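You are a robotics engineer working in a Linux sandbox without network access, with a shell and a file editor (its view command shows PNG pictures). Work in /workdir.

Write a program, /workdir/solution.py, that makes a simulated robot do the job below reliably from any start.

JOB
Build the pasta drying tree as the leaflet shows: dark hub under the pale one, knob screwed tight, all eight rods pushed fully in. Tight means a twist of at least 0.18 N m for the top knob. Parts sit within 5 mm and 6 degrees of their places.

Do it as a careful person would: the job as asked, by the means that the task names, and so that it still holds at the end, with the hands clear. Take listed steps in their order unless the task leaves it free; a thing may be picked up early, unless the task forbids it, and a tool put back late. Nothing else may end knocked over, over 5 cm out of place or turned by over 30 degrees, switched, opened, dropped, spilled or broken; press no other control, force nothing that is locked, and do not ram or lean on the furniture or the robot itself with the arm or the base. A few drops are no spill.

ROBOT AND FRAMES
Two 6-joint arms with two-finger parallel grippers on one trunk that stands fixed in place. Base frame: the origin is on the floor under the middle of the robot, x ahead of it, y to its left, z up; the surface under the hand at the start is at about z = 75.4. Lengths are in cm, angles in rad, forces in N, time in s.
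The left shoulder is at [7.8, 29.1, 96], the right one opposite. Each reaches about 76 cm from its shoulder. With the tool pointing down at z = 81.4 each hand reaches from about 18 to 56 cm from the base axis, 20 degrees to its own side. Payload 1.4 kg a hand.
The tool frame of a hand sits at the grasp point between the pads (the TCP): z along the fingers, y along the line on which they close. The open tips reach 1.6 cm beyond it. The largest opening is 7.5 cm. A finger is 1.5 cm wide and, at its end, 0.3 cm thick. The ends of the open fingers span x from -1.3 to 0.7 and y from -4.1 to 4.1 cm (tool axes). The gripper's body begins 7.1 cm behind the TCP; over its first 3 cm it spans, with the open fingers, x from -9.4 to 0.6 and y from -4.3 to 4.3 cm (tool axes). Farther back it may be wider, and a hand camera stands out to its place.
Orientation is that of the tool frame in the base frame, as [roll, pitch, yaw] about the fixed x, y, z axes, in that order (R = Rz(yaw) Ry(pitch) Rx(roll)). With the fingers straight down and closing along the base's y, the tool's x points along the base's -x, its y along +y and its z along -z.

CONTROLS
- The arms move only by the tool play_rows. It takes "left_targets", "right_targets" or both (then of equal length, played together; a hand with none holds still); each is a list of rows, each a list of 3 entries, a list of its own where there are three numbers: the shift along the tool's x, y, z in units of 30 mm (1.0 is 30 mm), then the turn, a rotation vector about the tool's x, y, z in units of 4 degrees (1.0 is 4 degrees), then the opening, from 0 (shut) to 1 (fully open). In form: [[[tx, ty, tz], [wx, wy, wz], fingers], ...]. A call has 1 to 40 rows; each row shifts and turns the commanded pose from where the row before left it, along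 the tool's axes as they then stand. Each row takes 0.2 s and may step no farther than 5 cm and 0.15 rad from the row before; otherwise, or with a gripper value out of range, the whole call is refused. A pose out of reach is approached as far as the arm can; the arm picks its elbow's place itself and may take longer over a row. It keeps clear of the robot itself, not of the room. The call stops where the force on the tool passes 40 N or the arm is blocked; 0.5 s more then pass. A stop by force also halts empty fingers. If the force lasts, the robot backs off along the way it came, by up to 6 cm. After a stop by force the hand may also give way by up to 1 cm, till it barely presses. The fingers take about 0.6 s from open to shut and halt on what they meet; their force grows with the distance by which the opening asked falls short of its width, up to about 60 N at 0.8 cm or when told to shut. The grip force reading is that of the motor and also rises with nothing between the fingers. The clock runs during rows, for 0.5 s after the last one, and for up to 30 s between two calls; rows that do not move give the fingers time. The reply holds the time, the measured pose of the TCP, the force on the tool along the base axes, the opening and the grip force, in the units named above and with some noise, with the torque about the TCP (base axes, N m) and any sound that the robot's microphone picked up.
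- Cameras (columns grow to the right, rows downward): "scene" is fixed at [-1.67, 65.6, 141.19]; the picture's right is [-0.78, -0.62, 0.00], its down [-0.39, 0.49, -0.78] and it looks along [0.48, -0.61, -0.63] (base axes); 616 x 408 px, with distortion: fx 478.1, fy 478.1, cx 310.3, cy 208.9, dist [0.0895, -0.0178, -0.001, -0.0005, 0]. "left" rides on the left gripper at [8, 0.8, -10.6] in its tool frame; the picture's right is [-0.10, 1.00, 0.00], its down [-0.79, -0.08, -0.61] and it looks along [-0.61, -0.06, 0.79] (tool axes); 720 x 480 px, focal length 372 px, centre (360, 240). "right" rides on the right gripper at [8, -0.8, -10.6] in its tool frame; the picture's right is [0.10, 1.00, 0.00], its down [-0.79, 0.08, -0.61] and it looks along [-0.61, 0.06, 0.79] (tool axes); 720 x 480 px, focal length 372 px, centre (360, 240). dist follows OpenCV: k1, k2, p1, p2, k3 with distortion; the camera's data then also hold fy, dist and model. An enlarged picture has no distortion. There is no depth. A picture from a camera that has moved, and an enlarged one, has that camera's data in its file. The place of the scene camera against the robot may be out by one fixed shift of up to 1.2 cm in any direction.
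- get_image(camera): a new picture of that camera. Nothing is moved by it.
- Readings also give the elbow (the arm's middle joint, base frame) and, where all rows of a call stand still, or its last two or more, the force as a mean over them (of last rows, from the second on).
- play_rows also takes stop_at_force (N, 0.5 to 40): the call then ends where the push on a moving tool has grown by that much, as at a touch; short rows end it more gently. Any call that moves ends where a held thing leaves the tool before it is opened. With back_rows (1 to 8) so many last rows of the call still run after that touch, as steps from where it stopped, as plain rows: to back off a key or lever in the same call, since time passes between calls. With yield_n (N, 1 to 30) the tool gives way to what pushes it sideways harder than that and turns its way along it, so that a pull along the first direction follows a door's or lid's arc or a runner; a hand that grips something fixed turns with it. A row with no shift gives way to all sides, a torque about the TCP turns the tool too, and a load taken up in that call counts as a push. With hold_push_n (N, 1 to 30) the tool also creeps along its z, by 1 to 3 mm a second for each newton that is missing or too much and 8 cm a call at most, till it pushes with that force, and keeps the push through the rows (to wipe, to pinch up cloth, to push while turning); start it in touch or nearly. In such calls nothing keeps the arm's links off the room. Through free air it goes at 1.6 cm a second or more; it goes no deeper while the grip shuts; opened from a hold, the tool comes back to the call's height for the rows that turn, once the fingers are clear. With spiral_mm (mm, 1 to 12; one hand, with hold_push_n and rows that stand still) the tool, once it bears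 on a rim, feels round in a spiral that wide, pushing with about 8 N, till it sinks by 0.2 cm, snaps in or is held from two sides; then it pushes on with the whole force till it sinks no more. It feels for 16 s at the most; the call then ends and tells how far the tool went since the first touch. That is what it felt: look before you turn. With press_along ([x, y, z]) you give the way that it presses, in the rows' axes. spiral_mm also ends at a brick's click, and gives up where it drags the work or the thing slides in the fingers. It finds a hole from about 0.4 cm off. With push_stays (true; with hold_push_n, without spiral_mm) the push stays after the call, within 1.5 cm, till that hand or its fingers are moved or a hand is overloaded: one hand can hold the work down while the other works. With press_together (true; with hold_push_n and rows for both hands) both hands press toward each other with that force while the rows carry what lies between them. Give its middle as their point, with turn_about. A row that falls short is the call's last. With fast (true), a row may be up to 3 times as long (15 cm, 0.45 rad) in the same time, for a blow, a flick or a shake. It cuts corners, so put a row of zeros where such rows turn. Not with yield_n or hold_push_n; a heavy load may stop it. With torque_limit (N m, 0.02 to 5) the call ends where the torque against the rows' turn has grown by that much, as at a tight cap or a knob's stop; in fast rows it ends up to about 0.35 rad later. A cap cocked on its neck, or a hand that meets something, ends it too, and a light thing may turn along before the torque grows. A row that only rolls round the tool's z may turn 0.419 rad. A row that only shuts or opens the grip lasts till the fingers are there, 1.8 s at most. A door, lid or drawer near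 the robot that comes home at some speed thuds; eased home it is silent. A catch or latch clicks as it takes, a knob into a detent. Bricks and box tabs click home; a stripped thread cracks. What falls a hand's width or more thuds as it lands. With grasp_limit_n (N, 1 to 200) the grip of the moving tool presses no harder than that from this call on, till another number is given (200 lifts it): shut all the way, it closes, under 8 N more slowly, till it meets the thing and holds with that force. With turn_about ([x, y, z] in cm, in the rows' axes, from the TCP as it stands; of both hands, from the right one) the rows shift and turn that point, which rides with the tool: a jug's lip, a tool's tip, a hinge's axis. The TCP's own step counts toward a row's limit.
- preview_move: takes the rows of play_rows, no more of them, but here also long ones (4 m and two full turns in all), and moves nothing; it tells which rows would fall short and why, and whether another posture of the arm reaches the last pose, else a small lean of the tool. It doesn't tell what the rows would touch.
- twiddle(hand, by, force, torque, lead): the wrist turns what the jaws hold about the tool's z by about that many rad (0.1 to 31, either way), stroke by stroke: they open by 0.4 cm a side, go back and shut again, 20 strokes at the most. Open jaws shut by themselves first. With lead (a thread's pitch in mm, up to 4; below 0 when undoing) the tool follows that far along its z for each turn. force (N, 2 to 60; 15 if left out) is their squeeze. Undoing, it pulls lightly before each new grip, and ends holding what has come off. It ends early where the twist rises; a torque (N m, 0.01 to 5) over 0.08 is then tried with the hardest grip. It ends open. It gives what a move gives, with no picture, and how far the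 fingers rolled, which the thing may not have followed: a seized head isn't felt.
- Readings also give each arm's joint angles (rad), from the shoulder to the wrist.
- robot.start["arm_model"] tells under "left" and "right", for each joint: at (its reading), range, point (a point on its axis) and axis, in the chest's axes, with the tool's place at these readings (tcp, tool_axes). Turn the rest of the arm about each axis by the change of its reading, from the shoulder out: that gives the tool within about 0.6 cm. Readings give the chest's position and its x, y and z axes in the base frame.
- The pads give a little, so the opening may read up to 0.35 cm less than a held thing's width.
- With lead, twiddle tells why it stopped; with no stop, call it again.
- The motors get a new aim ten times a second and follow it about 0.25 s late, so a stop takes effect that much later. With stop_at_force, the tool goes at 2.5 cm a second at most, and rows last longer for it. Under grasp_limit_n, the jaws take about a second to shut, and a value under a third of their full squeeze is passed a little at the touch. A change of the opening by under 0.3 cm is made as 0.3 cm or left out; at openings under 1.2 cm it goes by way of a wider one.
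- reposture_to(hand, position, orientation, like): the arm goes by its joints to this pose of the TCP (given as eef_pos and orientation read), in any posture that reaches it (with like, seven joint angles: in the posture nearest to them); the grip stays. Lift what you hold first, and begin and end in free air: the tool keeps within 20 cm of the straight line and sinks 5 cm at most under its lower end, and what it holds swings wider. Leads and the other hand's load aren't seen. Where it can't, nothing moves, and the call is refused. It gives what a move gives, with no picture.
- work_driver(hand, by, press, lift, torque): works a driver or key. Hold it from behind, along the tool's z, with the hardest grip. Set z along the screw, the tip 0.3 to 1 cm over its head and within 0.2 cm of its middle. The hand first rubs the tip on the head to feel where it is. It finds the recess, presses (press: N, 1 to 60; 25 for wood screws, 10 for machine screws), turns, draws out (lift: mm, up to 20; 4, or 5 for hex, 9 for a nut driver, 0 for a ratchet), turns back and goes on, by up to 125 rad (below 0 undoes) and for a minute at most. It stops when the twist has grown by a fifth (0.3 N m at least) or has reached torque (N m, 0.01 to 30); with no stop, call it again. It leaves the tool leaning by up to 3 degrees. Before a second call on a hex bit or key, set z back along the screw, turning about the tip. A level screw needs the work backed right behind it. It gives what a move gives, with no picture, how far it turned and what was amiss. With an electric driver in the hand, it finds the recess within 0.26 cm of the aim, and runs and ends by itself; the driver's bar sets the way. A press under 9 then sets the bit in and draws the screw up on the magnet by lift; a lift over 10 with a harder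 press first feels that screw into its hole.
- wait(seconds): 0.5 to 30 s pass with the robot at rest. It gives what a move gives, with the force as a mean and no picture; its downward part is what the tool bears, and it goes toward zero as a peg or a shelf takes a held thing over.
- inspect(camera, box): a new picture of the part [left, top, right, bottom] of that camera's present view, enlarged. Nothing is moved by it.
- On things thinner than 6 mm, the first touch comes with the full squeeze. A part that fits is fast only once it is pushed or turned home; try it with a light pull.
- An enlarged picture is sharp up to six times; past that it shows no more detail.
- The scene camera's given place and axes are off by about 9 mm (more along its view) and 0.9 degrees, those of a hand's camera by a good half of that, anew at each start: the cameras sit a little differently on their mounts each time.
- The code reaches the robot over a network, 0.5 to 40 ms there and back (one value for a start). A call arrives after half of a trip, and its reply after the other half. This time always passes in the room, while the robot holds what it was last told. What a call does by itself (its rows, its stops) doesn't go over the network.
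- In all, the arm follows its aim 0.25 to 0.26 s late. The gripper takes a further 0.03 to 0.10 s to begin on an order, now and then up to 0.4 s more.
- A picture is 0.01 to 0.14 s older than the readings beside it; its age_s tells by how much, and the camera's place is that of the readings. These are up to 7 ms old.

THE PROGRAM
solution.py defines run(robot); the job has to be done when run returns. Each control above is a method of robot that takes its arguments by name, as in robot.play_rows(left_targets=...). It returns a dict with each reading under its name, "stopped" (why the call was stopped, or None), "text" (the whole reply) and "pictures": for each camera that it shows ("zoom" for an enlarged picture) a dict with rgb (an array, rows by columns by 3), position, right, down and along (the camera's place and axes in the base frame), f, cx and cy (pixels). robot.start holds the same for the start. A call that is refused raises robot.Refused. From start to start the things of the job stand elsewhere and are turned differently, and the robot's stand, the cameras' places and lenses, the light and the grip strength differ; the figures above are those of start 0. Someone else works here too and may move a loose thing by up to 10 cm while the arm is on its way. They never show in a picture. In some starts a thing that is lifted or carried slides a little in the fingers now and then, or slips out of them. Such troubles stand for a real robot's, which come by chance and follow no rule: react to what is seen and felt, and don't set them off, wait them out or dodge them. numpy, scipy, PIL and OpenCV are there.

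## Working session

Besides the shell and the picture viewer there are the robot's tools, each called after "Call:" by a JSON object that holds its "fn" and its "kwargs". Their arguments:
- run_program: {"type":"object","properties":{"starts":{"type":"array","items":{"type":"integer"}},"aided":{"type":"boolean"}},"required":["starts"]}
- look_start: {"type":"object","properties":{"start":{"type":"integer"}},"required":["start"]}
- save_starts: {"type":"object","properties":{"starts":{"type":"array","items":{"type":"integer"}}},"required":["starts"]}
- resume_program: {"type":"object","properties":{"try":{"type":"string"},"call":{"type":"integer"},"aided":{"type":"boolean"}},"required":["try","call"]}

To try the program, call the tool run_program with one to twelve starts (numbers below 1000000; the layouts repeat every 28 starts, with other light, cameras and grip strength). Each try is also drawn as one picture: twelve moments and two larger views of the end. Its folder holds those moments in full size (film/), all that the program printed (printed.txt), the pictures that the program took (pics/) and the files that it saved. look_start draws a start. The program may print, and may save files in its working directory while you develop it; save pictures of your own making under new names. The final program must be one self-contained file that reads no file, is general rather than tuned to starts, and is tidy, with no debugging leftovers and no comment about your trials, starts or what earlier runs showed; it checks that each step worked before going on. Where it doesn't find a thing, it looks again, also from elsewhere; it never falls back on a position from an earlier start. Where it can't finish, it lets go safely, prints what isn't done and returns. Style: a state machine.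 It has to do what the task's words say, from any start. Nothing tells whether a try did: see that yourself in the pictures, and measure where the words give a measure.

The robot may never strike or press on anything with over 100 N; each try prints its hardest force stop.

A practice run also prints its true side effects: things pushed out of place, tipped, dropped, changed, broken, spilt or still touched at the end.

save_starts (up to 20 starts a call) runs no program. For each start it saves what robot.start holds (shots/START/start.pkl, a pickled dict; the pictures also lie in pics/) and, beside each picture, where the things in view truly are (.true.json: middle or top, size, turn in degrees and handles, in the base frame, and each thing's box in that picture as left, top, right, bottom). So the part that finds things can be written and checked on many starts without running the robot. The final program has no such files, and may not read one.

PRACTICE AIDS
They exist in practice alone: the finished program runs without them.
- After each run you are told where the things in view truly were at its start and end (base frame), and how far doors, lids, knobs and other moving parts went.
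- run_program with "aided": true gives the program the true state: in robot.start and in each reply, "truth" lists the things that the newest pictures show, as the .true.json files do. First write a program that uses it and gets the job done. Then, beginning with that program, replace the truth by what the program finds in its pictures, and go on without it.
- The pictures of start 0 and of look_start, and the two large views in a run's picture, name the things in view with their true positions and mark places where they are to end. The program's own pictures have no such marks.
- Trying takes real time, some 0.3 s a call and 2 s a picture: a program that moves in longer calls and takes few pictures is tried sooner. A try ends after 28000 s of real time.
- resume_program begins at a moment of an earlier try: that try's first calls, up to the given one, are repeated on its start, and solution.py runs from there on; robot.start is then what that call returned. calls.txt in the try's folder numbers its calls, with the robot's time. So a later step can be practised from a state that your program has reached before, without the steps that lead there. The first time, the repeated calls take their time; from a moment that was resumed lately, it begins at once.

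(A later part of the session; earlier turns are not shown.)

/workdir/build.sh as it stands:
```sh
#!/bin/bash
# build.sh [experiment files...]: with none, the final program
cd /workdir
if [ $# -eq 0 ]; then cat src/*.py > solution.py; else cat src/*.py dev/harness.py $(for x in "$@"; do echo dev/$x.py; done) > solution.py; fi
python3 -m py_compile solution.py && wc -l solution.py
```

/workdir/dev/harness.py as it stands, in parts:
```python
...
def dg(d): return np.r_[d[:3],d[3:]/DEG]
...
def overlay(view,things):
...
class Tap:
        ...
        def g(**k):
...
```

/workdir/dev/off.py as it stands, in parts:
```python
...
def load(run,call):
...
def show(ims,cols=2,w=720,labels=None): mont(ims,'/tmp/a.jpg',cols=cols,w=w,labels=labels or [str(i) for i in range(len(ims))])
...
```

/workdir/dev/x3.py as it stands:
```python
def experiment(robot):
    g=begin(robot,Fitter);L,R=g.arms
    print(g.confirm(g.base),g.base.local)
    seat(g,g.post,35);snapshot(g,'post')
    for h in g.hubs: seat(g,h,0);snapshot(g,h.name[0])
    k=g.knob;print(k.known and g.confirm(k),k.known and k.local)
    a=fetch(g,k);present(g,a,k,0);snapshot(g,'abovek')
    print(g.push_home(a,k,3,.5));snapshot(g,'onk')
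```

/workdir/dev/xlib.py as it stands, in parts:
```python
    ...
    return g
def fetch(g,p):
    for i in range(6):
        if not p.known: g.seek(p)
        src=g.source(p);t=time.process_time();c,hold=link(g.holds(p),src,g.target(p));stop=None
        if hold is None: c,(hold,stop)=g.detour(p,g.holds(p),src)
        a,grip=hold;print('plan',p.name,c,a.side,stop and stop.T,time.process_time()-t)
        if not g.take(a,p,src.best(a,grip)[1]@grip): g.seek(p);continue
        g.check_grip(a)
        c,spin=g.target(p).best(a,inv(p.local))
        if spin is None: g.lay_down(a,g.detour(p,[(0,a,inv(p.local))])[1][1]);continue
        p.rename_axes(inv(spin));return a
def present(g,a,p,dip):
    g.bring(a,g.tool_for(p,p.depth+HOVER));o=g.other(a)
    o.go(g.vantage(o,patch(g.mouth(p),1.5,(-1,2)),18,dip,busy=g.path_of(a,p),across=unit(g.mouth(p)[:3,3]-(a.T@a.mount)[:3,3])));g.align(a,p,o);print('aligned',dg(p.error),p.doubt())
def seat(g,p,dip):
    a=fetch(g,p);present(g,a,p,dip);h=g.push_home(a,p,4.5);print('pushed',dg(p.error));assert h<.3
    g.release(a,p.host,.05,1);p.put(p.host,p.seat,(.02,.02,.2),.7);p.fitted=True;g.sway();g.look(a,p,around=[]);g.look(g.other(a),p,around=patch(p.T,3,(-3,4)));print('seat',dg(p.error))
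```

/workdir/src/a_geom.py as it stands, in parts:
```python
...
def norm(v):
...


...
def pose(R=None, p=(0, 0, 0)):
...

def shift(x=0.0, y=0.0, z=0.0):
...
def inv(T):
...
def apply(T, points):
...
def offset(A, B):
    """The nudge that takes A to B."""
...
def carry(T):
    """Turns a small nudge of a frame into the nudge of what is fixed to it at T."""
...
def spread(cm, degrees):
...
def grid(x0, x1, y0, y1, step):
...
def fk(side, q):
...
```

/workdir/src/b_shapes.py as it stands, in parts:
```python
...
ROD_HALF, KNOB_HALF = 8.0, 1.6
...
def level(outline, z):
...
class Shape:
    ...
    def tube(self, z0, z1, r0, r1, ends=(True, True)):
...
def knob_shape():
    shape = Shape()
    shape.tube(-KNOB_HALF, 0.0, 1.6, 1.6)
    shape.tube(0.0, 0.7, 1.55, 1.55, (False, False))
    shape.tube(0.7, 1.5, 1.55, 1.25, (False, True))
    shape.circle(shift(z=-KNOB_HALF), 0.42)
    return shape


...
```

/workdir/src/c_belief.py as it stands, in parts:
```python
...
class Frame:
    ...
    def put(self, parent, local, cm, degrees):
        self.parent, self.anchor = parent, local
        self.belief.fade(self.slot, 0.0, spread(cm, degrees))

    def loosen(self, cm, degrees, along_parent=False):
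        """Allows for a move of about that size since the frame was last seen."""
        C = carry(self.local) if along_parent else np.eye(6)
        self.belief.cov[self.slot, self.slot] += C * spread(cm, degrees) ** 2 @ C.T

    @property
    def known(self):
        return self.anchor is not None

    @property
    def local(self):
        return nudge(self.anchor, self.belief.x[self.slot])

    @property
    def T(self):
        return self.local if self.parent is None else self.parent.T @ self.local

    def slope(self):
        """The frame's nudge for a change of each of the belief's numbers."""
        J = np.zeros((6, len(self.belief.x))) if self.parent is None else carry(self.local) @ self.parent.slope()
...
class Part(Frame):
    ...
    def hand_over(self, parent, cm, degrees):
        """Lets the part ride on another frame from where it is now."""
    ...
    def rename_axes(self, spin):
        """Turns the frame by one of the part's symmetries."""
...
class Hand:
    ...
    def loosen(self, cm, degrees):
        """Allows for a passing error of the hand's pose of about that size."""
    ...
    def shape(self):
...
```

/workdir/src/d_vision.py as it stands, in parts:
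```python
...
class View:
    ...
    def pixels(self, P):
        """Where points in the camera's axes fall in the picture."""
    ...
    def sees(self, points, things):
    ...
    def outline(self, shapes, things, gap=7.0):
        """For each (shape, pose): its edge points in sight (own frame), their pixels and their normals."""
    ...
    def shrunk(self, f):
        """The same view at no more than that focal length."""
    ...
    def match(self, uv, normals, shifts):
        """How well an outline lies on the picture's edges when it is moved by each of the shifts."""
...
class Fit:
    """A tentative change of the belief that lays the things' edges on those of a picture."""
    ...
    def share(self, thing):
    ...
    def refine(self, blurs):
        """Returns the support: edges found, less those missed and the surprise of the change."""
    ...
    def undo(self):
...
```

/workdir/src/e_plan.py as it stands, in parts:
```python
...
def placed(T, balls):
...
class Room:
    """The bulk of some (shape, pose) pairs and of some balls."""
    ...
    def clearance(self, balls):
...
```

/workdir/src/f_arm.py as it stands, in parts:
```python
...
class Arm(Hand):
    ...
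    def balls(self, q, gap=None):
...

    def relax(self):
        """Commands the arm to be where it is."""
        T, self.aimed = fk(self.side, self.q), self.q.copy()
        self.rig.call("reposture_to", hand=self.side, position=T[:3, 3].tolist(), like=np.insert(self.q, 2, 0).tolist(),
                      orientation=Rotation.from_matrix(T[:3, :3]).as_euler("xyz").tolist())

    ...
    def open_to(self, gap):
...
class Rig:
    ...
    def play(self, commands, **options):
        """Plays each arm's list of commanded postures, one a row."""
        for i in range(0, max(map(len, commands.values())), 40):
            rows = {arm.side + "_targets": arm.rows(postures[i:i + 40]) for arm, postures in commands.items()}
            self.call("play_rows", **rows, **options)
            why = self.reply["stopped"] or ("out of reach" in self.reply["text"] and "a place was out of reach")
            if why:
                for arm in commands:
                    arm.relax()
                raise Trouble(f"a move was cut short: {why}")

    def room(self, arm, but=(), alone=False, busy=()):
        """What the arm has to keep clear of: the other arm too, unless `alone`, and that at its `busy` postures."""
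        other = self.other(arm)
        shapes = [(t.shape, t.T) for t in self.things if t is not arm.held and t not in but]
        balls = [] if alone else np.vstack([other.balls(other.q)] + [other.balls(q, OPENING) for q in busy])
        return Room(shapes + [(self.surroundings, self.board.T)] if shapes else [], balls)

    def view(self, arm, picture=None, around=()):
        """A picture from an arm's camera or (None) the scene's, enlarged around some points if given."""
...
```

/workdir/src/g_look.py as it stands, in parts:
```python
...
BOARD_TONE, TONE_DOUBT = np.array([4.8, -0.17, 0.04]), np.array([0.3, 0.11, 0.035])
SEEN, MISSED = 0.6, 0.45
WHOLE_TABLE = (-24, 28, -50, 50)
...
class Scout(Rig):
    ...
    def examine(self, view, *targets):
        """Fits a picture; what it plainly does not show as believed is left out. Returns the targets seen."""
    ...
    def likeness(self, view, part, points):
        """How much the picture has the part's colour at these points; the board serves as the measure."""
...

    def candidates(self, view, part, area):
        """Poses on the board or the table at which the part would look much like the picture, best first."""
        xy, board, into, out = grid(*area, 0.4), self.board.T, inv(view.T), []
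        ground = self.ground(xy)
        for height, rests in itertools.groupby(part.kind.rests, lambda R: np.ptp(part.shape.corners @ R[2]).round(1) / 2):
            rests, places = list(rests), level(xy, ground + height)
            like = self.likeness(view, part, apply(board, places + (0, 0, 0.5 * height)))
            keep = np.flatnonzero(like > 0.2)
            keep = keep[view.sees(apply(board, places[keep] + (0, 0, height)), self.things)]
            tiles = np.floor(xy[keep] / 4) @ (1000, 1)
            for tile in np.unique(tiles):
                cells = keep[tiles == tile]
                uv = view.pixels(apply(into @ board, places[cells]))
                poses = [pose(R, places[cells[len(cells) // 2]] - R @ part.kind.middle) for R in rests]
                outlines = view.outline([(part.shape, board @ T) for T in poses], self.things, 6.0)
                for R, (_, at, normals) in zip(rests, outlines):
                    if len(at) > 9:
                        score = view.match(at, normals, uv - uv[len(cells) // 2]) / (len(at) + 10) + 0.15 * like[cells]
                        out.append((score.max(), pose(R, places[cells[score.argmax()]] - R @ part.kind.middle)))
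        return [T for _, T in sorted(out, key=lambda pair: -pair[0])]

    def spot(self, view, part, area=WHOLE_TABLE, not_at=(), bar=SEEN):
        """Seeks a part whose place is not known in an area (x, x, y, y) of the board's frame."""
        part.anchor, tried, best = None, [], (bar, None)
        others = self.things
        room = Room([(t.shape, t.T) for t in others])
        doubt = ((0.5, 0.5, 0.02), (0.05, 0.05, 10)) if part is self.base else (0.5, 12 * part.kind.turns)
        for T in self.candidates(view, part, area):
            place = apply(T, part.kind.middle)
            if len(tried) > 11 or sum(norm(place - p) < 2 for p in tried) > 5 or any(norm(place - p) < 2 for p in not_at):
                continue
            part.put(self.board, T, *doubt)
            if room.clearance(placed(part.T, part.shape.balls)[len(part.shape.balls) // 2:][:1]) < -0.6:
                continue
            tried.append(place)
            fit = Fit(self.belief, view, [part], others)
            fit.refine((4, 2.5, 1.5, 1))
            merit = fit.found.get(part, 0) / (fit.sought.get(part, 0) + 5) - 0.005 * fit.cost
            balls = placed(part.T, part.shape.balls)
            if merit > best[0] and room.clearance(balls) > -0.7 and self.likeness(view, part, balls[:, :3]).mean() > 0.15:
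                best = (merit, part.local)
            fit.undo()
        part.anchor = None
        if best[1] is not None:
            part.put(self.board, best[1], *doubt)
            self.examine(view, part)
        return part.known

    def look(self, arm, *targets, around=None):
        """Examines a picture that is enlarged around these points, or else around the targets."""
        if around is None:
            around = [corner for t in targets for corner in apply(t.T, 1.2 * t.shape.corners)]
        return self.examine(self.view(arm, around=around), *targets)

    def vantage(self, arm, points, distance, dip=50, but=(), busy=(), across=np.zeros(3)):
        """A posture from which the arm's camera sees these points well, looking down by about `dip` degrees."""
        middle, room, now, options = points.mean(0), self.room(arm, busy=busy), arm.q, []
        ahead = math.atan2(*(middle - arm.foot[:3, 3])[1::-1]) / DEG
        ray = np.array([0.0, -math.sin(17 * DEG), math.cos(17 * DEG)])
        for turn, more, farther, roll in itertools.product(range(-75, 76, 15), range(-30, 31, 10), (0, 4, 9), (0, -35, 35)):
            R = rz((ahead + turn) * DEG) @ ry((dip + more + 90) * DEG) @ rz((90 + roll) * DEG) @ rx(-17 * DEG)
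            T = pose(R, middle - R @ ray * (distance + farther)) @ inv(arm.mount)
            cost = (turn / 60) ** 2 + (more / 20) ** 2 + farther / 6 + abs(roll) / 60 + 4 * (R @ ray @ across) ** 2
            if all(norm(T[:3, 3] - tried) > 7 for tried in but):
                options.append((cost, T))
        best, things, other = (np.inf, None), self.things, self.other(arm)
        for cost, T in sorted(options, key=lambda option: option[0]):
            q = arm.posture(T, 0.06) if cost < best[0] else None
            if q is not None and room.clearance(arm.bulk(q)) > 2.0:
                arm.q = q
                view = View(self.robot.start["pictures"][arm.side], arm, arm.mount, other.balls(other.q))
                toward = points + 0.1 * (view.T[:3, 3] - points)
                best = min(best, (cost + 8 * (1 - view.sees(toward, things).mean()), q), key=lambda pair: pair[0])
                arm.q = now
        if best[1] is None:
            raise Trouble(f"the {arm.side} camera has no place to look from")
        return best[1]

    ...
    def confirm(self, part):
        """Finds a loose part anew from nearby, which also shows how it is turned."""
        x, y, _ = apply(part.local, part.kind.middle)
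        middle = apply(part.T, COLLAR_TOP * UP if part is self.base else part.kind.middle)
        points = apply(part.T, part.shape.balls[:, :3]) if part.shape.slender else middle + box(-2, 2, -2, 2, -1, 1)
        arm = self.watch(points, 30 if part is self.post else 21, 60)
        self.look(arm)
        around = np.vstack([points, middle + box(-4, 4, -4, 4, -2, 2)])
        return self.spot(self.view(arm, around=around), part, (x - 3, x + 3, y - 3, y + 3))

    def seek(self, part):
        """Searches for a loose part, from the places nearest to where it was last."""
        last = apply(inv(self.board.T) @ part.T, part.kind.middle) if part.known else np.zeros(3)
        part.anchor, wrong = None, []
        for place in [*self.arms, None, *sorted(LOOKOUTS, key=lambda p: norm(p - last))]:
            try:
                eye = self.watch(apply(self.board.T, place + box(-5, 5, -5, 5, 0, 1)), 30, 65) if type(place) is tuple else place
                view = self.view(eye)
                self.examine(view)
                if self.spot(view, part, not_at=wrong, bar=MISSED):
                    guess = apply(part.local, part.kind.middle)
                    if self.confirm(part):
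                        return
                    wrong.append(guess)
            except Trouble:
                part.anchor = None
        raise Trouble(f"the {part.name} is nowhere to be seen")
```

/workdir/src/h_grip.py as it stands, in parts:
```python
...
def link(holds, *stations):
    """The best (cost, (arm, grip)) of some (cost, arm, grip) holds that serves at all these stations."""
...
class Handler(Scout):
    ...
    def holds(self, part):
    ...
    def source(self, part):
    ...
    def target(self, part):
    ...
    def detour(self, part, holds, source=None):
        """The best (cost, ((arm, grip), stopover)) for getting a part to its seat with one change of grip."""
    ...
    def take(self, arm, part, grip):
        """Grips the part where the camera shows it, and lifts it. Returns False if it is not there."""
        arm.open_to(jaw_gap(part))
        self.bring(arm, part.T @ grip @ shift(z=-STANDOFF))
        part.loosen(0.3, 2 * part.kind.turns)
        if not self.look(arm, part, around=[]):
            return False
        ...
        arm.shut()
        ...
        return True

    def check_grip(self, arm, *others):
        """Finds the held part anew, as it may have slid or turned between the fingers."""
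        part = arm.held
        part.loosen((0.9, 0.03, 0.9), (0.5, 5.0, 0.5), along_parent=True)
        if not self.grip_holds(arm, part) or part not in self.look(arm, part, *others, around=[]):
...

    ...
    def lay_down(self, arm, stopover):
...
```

View /tmp/a.jpg

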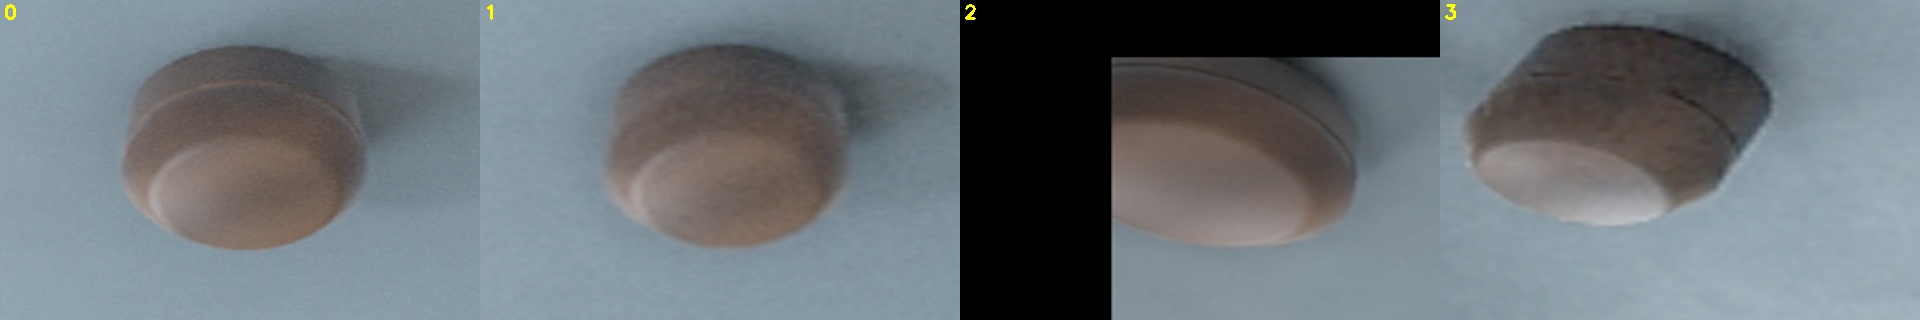

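```bash
cd /workdir; python3 - <<'E'
p='src/c_belief.py';s=open(p).read()
a=s.index('    def loosen(self, cm, degrees, along_parent');b=s.index('    @property\n    def known')
s=s[:a]+'''    def loosen(self, cm, degrees, pivot=None):
        """Allows for a move of about that size: along the frame's own axes, or the parent's about a pivot there."""
        C = np.eye(6) if pivot is None else carry(shift(*pivot * -1) @ self.local)
        self.belief.cov[self.slot, self.slot] += C * spread(cm, degrees) ** 2 @ C.T

'''+s[b:]
s=s.replace('''    @property
    def tip(self):''','''    @property
    def place(self):
        """The part's middle in its parent's frame."""
        return apply(self.local, self.kind.middle)

    @property
    def tip(self):''')
open(p,'w').write(s)
p='src/h_grip.py';s=open(p).read()
s=s.replace("along_parent=True","np.zeros(3)")
s=s.replace("        part.loosen(0.3, 2 * part.kind.turns)\n","        part.loosen((0.3, 0.3, 0.03), (0.3, 0.3, 2), part.place)\n")
open(p,'w').write(s)
p='src/g_look.py';s=open(p).read()
a=s.index('    def candidates');b=s.index('    def look(self')
s=s[:a]+'''    def set_down(self, part, local):
        """Believes the part to be about there: flat on the ground, unless it may lean on something."""
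        part.put(self.board, local, 0.02, 0.1)
        room = Room([(t.shape, t.T) for t in self.things if t is not part])
        raised = placed(part.T, part.shape.balls) + (0, 0, 1.0, 0.4)
        flat = np.ptp(self.ground(apply(local, part.shape.corners)[:, :2])) == 0 and room.clearance(raised) > 0.3
        if flat or part is self.base:
            part.loosen((0.5, 0.5, 0.03), (0.3, 0.3, 10), part.place)
        else:
            part.loosen(0.5, 12, part.place)
        return room.clearance(placed(part.T, part.shape.balls))

    def candidates(self, view, part, area):
        """Poses on the board or the table at which the part would look much like the picture, best first."""
        xy, board, into, out = grid(*area, 0.35), self.board.T, inv(view.T), []
        ground = self.ground(xy)
        for height, rests in itertools.groupby(part.kind.rests, lambda R: np.ptp(part.shape.corners @ R[2]).round(1) / 2):
            rests, places = list(rests), level(xy, ground + height)
            like = self.likeness(view, part, apply(board, places + (0, 0, 0.5 * height)))
            keep = np.flatnonzero(like > 0.2)
            keep = keep[view.sees(apply(board, places[keep] + (0, 0, height)), self.things)]
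            tiles = np.floor((xy[keep] - area[::2]) / 3) @ (1000, 1)
            for tile in np.unique(tiles):
                cells = keep[tiles == tile]
                uv = view.pixels(apply(into @ board, places[cells]))
                centre = norm(uv - uv.mean(0)).argmin()
                poses = [pose(R, places[cells[centre]] - R @ part.kind.middle) for R in rests]
                outlines = view.outline([(part.shape, board @ T) for T in poses], self.things, 5.0)
                for R, (_, at, normals) in zip(rests, outlines):
                    if len(at) > 9:
                        score = view.match(at, normals, uv - uv[centre]) / (len(at) + 10) + 0.15 * like[cells]
                        out.append((score.max(), pose(R, places[cells[score.argmax()]] - R @ part.kind.middle)))
        return [T for _, T in sorted(out, key=lambda pair: -pair[0])]

    def spot(self, view, part, area=WHOLE_TABLE, not_at=(), bar=SEEN):
        """Seeks a part whose place is not known in an area (x, x, y, y) of the board's frame."""
        part.anchor, tried, best = None, [], (bar, None)
        others, middle = self.things, apply(self.board.T, (np.mean(area[:2]), np.mean(area[2:]), 0))
        coarse = view if area is WHOLE_TABLE else view.shrunk(13 * norm(middle - view.T[:3, 3]))
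        for T in self.candidates(coarse, part, area):
            place = apply(T, part.kind.middle)
            near = [R for p, R in tried if norm(place - p) < 2]
            if len(tried) > 19:
                break
            if len(near) > 11 or sum(R[2] @ T[2, :3] > 0.9 for R in near) > 3 or any(norm(place - p) < 2 for p in not_at):
                continue
            if self.set_down(part, T) < -1.0:
                continue
            tried.append((place, T[:3, :3]))
            rough, fit = Fit(self.belief, coarse, [part], others), Fit(self.belief, view, [part], others)
            rough.refine((4, 2.5, 1.5))
            fit.refine((2, 1.2, 1))
            merit = fit.found.get(part, 0) / (fit.sought.get(part, 0) + 5) - 0.005 * fit.cost
            if merit > best[0] and self.likeness(view, part, apply(part.T, part.shape.balls[:, :3])).mean() > 0.15:
                best = (merit, part.local)
            fit.undo()
        part.anchor = None
        if best[1] is not None:
            self.set_down(part, best[1])
            self.examine(view, part)
        return part.known

'''+s[b:]
s=s.replace("x, y, _ = apply(part.local, part.kind.middle)","x, y, _ = part.place").replace("guess = apply(part.local, part.kind.middle)","guess = part.place")
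s=s.replace("SEEN, MISSED = 0.6, 0.45","SEEN, MISSED = 0.55, 0.4").replace("not_at=wrong, bar=MISSED","not_at=wrong, bar=0.5")
open(p,'w').write(s)
p='src/b_shapes.py';s=open(p).read()
s=s.replace("shape.tube(-KNOB_HALF, 0.0, 1.6, 1.6)","shape.tube(-KNOB_HALF, 0.0, 1.6, 1.6, (True, False))")
open(p,'w').write(s)
p='src/f_arm.py';s=open(p).read()
s=s.replace('''                for arm in commands:
                    arm.relax()
''','''                for arm in commands:
                    arm.relax("commanded pose is now the measured one" in self.reply["text"])
''')
s=s.replace('''    def relax(self):
        """Commands the arm to be where it is."""
        T, self.aimed = fk(self.side, self.q), self.q.copy()
''','''    def relax(self, done=False):
        """Commands the arm to be where it is, unless the robot has done so by itself."""
        T, self.aimed = fk(self.side, self.q), self.q.copy()
        if done:
            return
''')
open(p,'w').write(s)
E
cat > dev/t8.py <<'E'
from off import *
run=sys.argv[1];ims=[];labels=[]
for arg in sys.argv[2:]:
    c,n=arg.split(':');g,v=load(run,int(c));p=[p for p in g.parts if p.name.startswith(n)][0]
    area=WHOLE_TABLE
    if v.f>400: x,y,_=p.place;area=(x-3,x+3,y-3,y+3)
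    t=time.time();ok=g.spot(v,p,area,bar=.2);f=Fit(g.belief,v,g.things);f.refine((1,))
    print(c,ok,ok and dg(offset(np.eye(4),p.local)),round(f.share(p),2),f.sought.get(p),round(time.time()-t,1));ims.append(overlay(v,g.things));labels.append(c)
show(ims,cols=min(4,len(ims)),w=480,labels=labels)
E
python3 dev/t8.py 015_start0 82:pale 87:pale 79:pale 89:pale 94:pale 101:pale 106:pale 113:pale 118:pale 123:pale 128:pale 6:knob 125:knob 128:knob | cut -c1-250;  python3 dev/t8.py 015_start18 115:knob 114:knob 112:knob
```

```text
82 True [ 9.52 25.33  1.39  0.17  0.14  0.45] 0.9 228 0.8
87 True [ 9.45 25.27  1.42 -0.1   0.11  0.31] 0.89 210 0.8
79 True [ 9.55 25.32  1.42  0.05 -0.05  0.45] 0.91 132 1.7
89 True [  9.92  39.04   1.66 -59.28  65.07  78.09] 0.42 81 1.5
94 True [ 9.51 25.31  1.4   0.09  0.07  0.38] 0.85 42 1.6
101 True [ 9.52 25.29  1.4   0.01  0.07 -0.51] 0.82 59 2.1
106 True [ 9.5  25.22  1.39  0.04  0.03 90.34] 0.76 59 1.5
113 True [  0.46  -6.15   5.57 -22.45  88.17  21.48] 0.68 34 3.4
118 True [-12.48 -23.28   2.91 -69.88  83.05  71.2 ] 0.53 54 2.9
123 True [ 13.3   -9.58   2.83 -64.13  68.91  83.44] 0.42 31 2.0
128 True [ 9.59 25.26  1.4   0.   -0.   -0.59] 0.85 37 2.0
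115 True [  8.01 -16.97   1.55  -0.09  -0.05  19.46] 0.71 91 0.5
114 True [  8.   -16.97   1.57   0.19  -0.32  -2.58] 0.64 46 0.9
112 True [   7.44  -16.78    1.6  -111.4    28.15  111.41] 0.8 6 1.8Traceback (most recent call last):
  File "/workdir/dev/t8.py", line 7, in <module>
    t=time.time();ok=g.spot(v,p,area,bar=.2);f=Fit(g.belief,v,g.things);f.refine((1,))
                     ~~~~~~^^^^^^^^^^^^^^^^^
  File "/workdir/src/g_look.py", line 129, in spot
    others, middle = self.things, apply(self.board.T, (np.mean(area[:2]), np.mean(area[2:]), 0))
                                        ^^^^^^^^^^^^
  File "/workdir/src/c_belief.py", line 51, in T
    return self.local if self.parent is None else self.parent.T @ self.local
           ^^^^^^^^^^
  File "/workdir/src/c_belief.py", line 47, in local
    return nudge(self.anchor, self.belief.x[self.slot])
  File "/workdir/src/a_geom.py", line 84, in nudge
    return T @ pose(rot(d[3:]), d[:3])
           ~~^~~~~~~~~~~~~~~~~~~~~~~~~
ValueError: matmul: Input operand 0 does not have enough dimensions (has 0, gufunc core with signature (n?,k),(k,m?)->(n?,m?) requires 1)
```

```bash
cd /workdir; python3 - <<'E'
p='src/g_look.py';s=open(p).read()
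s=s.replace('''        """Believes the part to be about there: flat on the ground, unless it may lean on something."""
        part.put(self.board, local, 0.02, 0.1)
        room = Room([(t.shape, t.T) for t in self.things if t is not part])
        raised''','''        """Believes the part to be about there: flat on the ground, unless it may lean on something."""
        part.put(self.board, local, 0.02, 0.1)
        raised''').replace("and room.clearance(raised) > 0.3","and self.clutter(part).clearance(raised) > 0.3")
s=s.replace("        return room.clearance(placed(part.T, part.shape.balls))\n","")
s=s.replace('''            if self.set_down(part, T) < -1.0:
                continue
''','''            self.set_down(part, T)
            if room.clearance(placed(part.T, part.shape.balls)) < -1.0:
                continue
''')
s=s.replace('''        others, middle = self.things, apply(self.board.T, (np''','''        others, room = self.things, self.clutter(part)
        middle = apply(self.board.T, (np''')
s=s.replace('''            if merit > best[0] and self.likeness(view, part, apply(part.T, part.shape.balls[:, :3])).mean() > 0.15:''','''            balls = placed(part.T, part.shape.balls)
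            if merit > best[0] and room.clearance(balls) > -0.6 and self.likeness(view, part, balls[:, :3]).mean() > 0.15:''')
open(p,'w').write(s)
p='src/f_arm.py';s=open(p).read()
s=s.replace('''    def room(self, arm''','''    def clutter(self, but):
        return Room([(t.shape, t.T) for t in self.things if t is not but])

    def room(self, arm''')
open(p,'w').write(s)
p='src/h_grip.py';s=open(p).read()
s=s.replace("room = Room([(t.shape, t.T) for t in self.things if t is not part])","room = self.clutter(part)")
open(p,'w').write(s)
p='dev/xlib.py';s=open(p).read()
a=s.index('def fetch');b=s.index('def present')
s=s[:a]+'''def fetch(g,p):
    for i in range(6):
        if not p.known: g.seek(p)
        src=g.source(p);t=time.process_time();c,hold=link(g.holds(p),src,g.target(p));stop=None
        if hold is None: c,(hold,stop)=g.detour(p,g.holds(p),src)
        a,grip=hold;print('plan',p.name,c,a.side,stop and stop.T[:3,3],time.process_time()-t)
        if not g.take(a,p,src.best(a,grip)[1]@grip): g.seek(p);continue
        g.check_grip(a)
        c,spin=g.target(p).best(a,inv(p.local))
        if spin is None: g.lay_down(a,g.detour(p,[(0,a,inv(p.local))])[1][1]);continue
        p.rename_axes(inv(spin));return a
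def deliver(g,p,dip):
    for i in range(3):
        try: a=fetch(g,p);present(g,a,p,dip);return a
        except Trouble as e:
            print('TROUBLE',e)
            for a in g.arms:
                if a.held and a.gap<.5: p.hand_over(g.board,1,1);a.held=None;a.open_to(7.5);g.seek(p)
                elif a.held: raise
'''+s[b:].replace("a=fetch(g,p);present(g,a,p,dip);h=","a=deliver(g,p,dip);h=")
open(p,'w').write(s)
p='dev/x3.py';s=open(p).read()
s=s.replace("a=fetch(g,k);present(g,a,k,0)","a=deliver(g,k,0)")
open(p,'w').write(s)
E
./build.sh xlib x3
```

```text
1818 solution.py
```

Call:
{"fn": "run_program", "kwargs": {"starts": [0,18,24,26,2], "aided": true}}

```text
start 0: the program ran to its end; ended at 255 s after 144 calls; force stops 0; side effects: pasta knob is still touched; picture: runs/016_start0/film.png
truly, at the start (base frame, cm): square post middle [57.0, -24.0, 90.8], turned -90.0 degrees; dark hub middle [57.0, 31.0, 78.0], turned -90.0 degrees; drying rod middle [41.0, 29.5, 78.1], turned 0.0 degrees; drying rod middle [41.0, 33.7, 78.1], turned 0.0 degrees; drying rod middle [41.0, 37.9, 78.1], turned 0.0 degrees; drying rod middle [41.0, 42.1, 78.1], turned 0.0 degrees; pale hub middle [57.0, 40.5, 78.0], turned -90.0 degrees; drying rod middle [41.0, -13.5, 78.1], turned 0.0 degrees; drying rod middle [41.0, -17.7, 78.1], turned 0.0 degrees; drying rod middle [41.0, -21.9, 78.1], turned 0.0 degrees; drying rod middle [41.0, -26.1, 78.1], turned 0.0 degrees; top knob middle [49.5, -9.5, 78.2], turned -70.0 degrees; marble base middle [48.0, 8.0, 78.9], turned -90.0 degrees; blue work board middle [47.0, 8.0, 77.5], turned -90.0 degrees
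truly, at the end (base frame, cm): square post middle [47.9, 8.1, 92.0], turned -90.0 degrees; dark hub middle [47.9, 8.1, 100.7], turned -90.0 degrees; drying rod middle [41.0, 29.5, 78.1], turned 0.0 degrees; drying rod middle [41.0, 33.7, 78.1], turned 0.0 degrees; drying rod middle [41.0, 37.9, 78.1], turned 0.0 degrees; drying rod middle [41.0, 42.1, 78.1], turned 0.0 degrees; pale hub middle [47.9, 8.1, 103.5], turned -135.0 degrees; drying rod middle [41.0, -13.5, 78.1], turned 0.0 degrees; drying rod middle [41.0, -17.7, 78.1], turned 0.0 degrees; drying rod middle [41.0, -21.9, 78.1], turned 0.0 degrees; drying rod middle [41.0, -26.1, 78.1], turned 0.0 degrees; top knob middle [47.9, 8.2, 107.1], turned -81.0 degrees; marble base middle [48.0, 8.0, 78.9], turned -90.0 degrees; blue work board middle [47.0, 8.0, 77.5], turned -90.0 degrees; pasta tree leaflet middle [77.5, 8.0, 88.7], turned -90.0 degrees
02  0.06 -0.07] g3.72 0 {'seconds': 0.5}  
SNAP onk call 144 clock 255.0
......................................................................................................................................................................................................................................................................................................................................................................................................................................................................................................................................................................................................................................................................................................................................................................................................................................................................................................................................................................................................................................................................................................................................................................................................................................................................................................................................................................................................................................................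..........................................................................................................................................................................................................................................................................................................................................................................................................................................................................................................................................................................................................................................................................................................................................................................................................................................................................................................................................................................................................................................
wall 504 cpu 38 calls 144

start 18: the program ran to its end; ended at 227 s after 130 calls; force stops 0; side effects: pasta knob is still touched; picture: runs/016_start18/film.png
truly, at the start (base frame, cm): square post middle [52.0, -29.0, 90.8], turned -90.0 degrees; dark hub middle [52.0, 26.0, 78.0], turned -90.0 degrees; drying rod middle [36.0, 24.5, 78.1], turned 0.0 degrees; drying rod middle [36.0, 28.7, 78.1], turned 0.0 degrees; drying rod middle [36.0, 32.9, 78.1], turned 0.0 degrees; drying rod middle [36.0, 37.1, 78.1], turned 0.0 degrees; pale hub middle [52.0, 35.5, 78.0], turned -90.0 degrees; drying rod middle [36.0, -18.5, 78.1], turned 0.0 degrees; drying rod middle [36.0, -22.7, 78.1], turned 0.0 degrees; drying rod middle [36.0, -26.9, 78.1], turned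 0.0 degrees; drying rod middle [36.0, -31.1, 78.1], turned 0.0 degrees; top knob middle [49.4, -22.2, 78.2], turned -14.0 degrees; marble base middle [43.0, 3.0, 78.9], turned -90.0 degrees; blue work board middle [42.0, 3.0, 77.5], turned -90.0 degrees
truly, at the end (base frame, cm): square post middle [43.0, 3.0, 92.0], turned -90.0 degrees; dark hub middle [43.0, 3.0, 100.7], turned -90.0 degrees; drying rod middle [36.0, 24.5, 78.1], turned 0.0 degrees; drying rod middle [36.0, 28.7, 78.1], turned 0.0 degrees; drying rod middle [36.0, 32.9, 78.1], turned 0.0 degrees; drying rod middle [36.0, 37.1, 78.1], turned 0.0 degrees; pale hub middle [43.0, 2.9, 103.5], turned -135.0 degrees; drying rod middle [36.0, -18.5, 78.1], turned 0.0 degrees; drying rod middle [36.0, -22.7, 78.1], turned 0.0 degrees; drying rod middle [36.0, -26.9, 78.1], turned 0.0 degrees; drying rod middle [36.0, -31.1, 78.1], turned 0.0 degrees; top knob middle [43.0, 2.9, 107.1], turned 60.0 degrees; marble base middle [43.0, 3.0, 78.9], turned -90.0 degrees; blue work board middle [42.0, 3.0, 77.5], turned -90.0 degrees; pasta tree leaflet middle [72.5, 3.0, 88.7], turned -90.0 degrees
2  0.18  0.03] g3.08 59 {'seconds': 0.5}  
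SNAP onk call 130 clock 226.8
..................................................................................................................................................................................................................................................................................................................................................................................................................................................................................................................................................................................................................................................................................................................................................................................................................................................................................................................................................................................................................................................................................................................................................................................................................................................................................................................................................................................................................................................................................................................................................................................................................................................................................................................................................................................................................................................................................................................................................................................................................................................................................................................................................................................................................................................................................................................................................................................................................................................................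..............................
wall 478 cpu 34 calls 130

start 24: the program ran to its end; ended at 92 s after 47 calls; force stops 0; side effects: pasta hub is still touched; picture: runs/016_start24/film.png
truly, at the start (base frame, cm): square post middle [67.0, -29.0, 90.8], turned -90.0 degrees; dark hub middle [67.0, 26.0, 78.0], turned -90.0 degrees; drying rod middle [51.0, 24.5, 78.1], turned 0.0 degrees; drying rod middle [51.0, 28.7, 78.1], turned 0.0 degrees; drying rod middle [51.0, 32.9, 78.1], turned 0.0 degrees; drying rod middle [51.0, 37.1, 78.1], turned 0.0 degrees; pale hub middle [67.0, 35.5, 78.0], turned -90.0 degrees; drying rod middle [51.0, -18.5, 78.1], turned 0.0 degrees; drying rod middle [51.0, -22.7, 78.1], turned 0.0 degrees; drying rod middle [51.0, -26.9, 78.1], turned 0.0 degrees; drying rod middle [51.0, -31.1, 78.1], turned 0.0 degrees; top knob middle [44.7, -36.5, 77.6], turned 131.0 degrees
truly, at the end (base frame, cm): square post middle [58.0, 3.0, 92.0], turned -90.0 degrees; dark hub middle [66.8, 26.2, 79.9], turned -90.0 degrees; drying rod middle [51.0, 24.5, 78.1], turned 0.0 degrees; drying rod middle [51.0, 28.7, 78.1], turned 0.0 degrees; drying rod middle [51.0, 32.9, 78.1], turned 0.0 degrees; drying rod middle [51.0, 37.1, 78.1], turned 0.0 degrees; pale hub middle [67.0, 35.5, 78.0], turned -90.0 degrees; drying rod middle [51.0, -18.5, 78.1], turned 0.0 degrees; drying rod middle [51.0, -22.7, 78.1], turned 0.0 degrees; drying rod middle [51.0, -26.9, 78.1], turned 0.0 degrees; drying rod middle [51.0, -31.1, 78.1], turned 0.0 degrees; marble base middle [58.0, 3.0, 78.9], turned -90.0 degrees; blue work board middle [57.0, 3.0, 77.5], turned -90.0 degrees; pasta tree leaflet middle [87.5, 3.0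, 88.7], turned -90.0 degrees
~~~~~~~~~~~~~~~~~~~~^^^
TypeError: 'NoneType' object is not subscriptable
........................................................................................................................................................................................................................................................................................................................................................................................................................................................................................................................................................................................................................................................................................................................................................................................................................................................................................................................................................................................................................................................................................................................................................................................................................................................................................................................................................................................................................................................................................................................................................................................................................................................................................................................................................................................................................................................................................................................................................................................................................................................................................................................................................................................................................................................................................................................................................................................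........................................................................................................
wall 183 cpu 29 calls 47

start 26: the program ran to its end; ended at 228 s after 130 calls; force stops 0; side effects: none; picture: runs/016_start26/film.png
truly, at the start (base frame, cm): square post middle [47.0, -29.0, 90.8], turned -90.0 degrees; dark hub middle [47.0, 26.0, 78.0], turned -90.0 degrees; drying rod middle [31.0, 24.5, 78.1], turned 0.0 degrees; drying rod middle [31.0, 28.7, 78.1], turned 0.0 degrees; drying rod middle [31.0, 32.9, 78.1], turned 0.0 degrees; drying rod middle [31.0, 37.1, 78.1], turned 0.0 degrees; pale hub middle [47.0, 35.5, 78.0], turned -90.0 degrees; drying rod middle [31.0, -18.5, 78.1], turned 0.0 degrees; drying rod middle [31.0, -22.7, 78.1], turned 0.0 degrees; drying rod middle [31.0, -26.9, 78.1], turned 0.0 degrees; drying rod middle [31.0, -31.1, 78.1], turned 0.0 degrees; top knob middle [25.8, -36.5, 77.6], turned -113.0 degrees; marble base middle [38.0, 3.0, 78.9], turned -90.0 degrees; blue work board middle [37.0, 3.0, 77.5], turned -90.0 degrees
truly, at the end (base frame, cm): square post middle [38.0, 3.0, 92.0], turned 0.0 degrees; drying rod middle [31.0, 24.5, 78.1], turned 0.0 degrees; drying rod middle [31.0, 28.7, 78.1], turned 0.0 degrees; drying rod middle [31.0, 32.9, 78.1], turned 0.0 degrees; drying rod middle [31.0, 37.1, 78.1], turned 0.0 degrees; drying rod middle [31.0, -18.5, 78.1], turned 0.0 degrees; drying rod middle [31.0, -22.7, 78.1], turned 0.0 degrees; drying rod middle [31.0, -26.9, 78.1], turned 0.0 degrees; drying rod middle [31.0, -31.1, 78.1], turned 0.0 degrees; top knob middle [25.8, -36.5, 77.6], turned -113.0 degrees; marble base middle [38.0, 3.0, 78.9], turned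 -90.0 degrees; pasta tree leaflet middle [67.5, 3.0, 88.7], turned -90.0 degrees; blue work board middle [37.0, 3.0, 77.5], turned -90.0 degrees
       ^^^^^^^^^^^
TypeError: cannot unpack non-iterable NoneType object
.....................................................................................................................................................................................................................................................................................................................................................................................................................................................................................................................................................................................................................................................................................................................................................................................................................................................................................................................................................................................................................................................................................................................................................................................................................................................................................................................................................................................................................................................................................................................................................................................................................................................................................................................................................................................................................................................................................................................................................................................................................................................................................................................................................................................................................................................................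...........................................................................................................................................................................................................................
wall 441 cpu 49 calls 130

start 2: the program ran to its end; ended at 70 s after 30 calls; force stops 0; side effects: pasta post is still touched; picture: runs/016_start2/film.png
truly, at the start (base frame, cm): square post middle [52.0, -39.0, 90.8], turned -90.0 degrees; dark hub middle [52.0, 16.0, 78.0], turned -90.0 degrees; drying rod middle [36.0, 14.5, 78.1], turned 0.0 degrees; drying rod middle [36.0, 18.7, 78.1], turned 0.0 degrees; drying rod middle [36.0, 22.9, 78.1], turned 0.0 degrees; drying rod middle [36.0, 27.1, 78.1], turned 0.0 degrees; pale hub middle [52.0, 25.5, 78.0], turned -90.0 degrees; drying rod middle [36.0, -28.5, 78.1], turned 0.0 degrees; drying rod middle [36.0, -32.7, 78.1], turned 0.0 degrees; drying rod middle [36.0, -36.9, 78.1], turned 0.0 degrees; drying rod middle [36.0, -41.1, 78.1], turned 0.0 degrees; top knob middle [60.3, -26.6, 77.0], turned -88.0 degrees; marble base middle [43.0, -7.0, 78.9], turned -90.0 degrees; blue work board middle [42.0, -7.0, 77.5], turned -90.0 degrees
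truly, at the end (base frame, cm): square post middle [43.2, -6.7, 95.5], turned -91.0 degrees; dark hub middle [52.0, 16.0, 78.0], turned -90.0 degrees; drying rod middle [36.0, 14.5, 78.1], turned 0.0 degrees; drying rod middle [36.0, 18.7, 78.1], turned 0.0 degrees; drying rod middle [36.0, 22.9, 78.1], turned 0.0 degrees; drying rod middle [36.0, 27.1, 78.1], turned 0.0 degrees; pale hub middle [52.0, 25.5, 78.0], turned -90.0 degrees; drying rod middle [36.0, -28.5, 78.1], turned 0.0 degrees; drying rod middle [36.0, -32.7, 78.1], turned 0.0 degrees; drying rod middle [36.0, -36.9, 78.1], turned 0.0 degrees; drying rod middle [36.0, -41.1, 78.1], turned 0.0 degrees; top knob middle [60.3, -26.6, 77.0], turned -88.0 degrees; marble base middle [43.0, -7.0, 78.9], turned -90.0 degrees; blue work board middle [42.0, -7.0, 77.5], turned -90.0 degrees; pasta tree leaflet middle [72.5, -7.0, 88.7], turned -90.0 degrees
                                                      ^^^^
AssertionError
.................................................................................................................................................................................................................................................................................................................................................................................................................................................................................................................................................................................................................................................................................................................................................................................................................................................................................................................................................................................................................................................................................................................................................................................................................................................................................................................................................................................................................................................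...............................................................................................................................................................................................................................................................................................................................................................................................................................................................................................................................................................................................................................................................................................................................................................................................................................................................................................................................................................................................................................................
wall 125 cpu 25 calls 30
```

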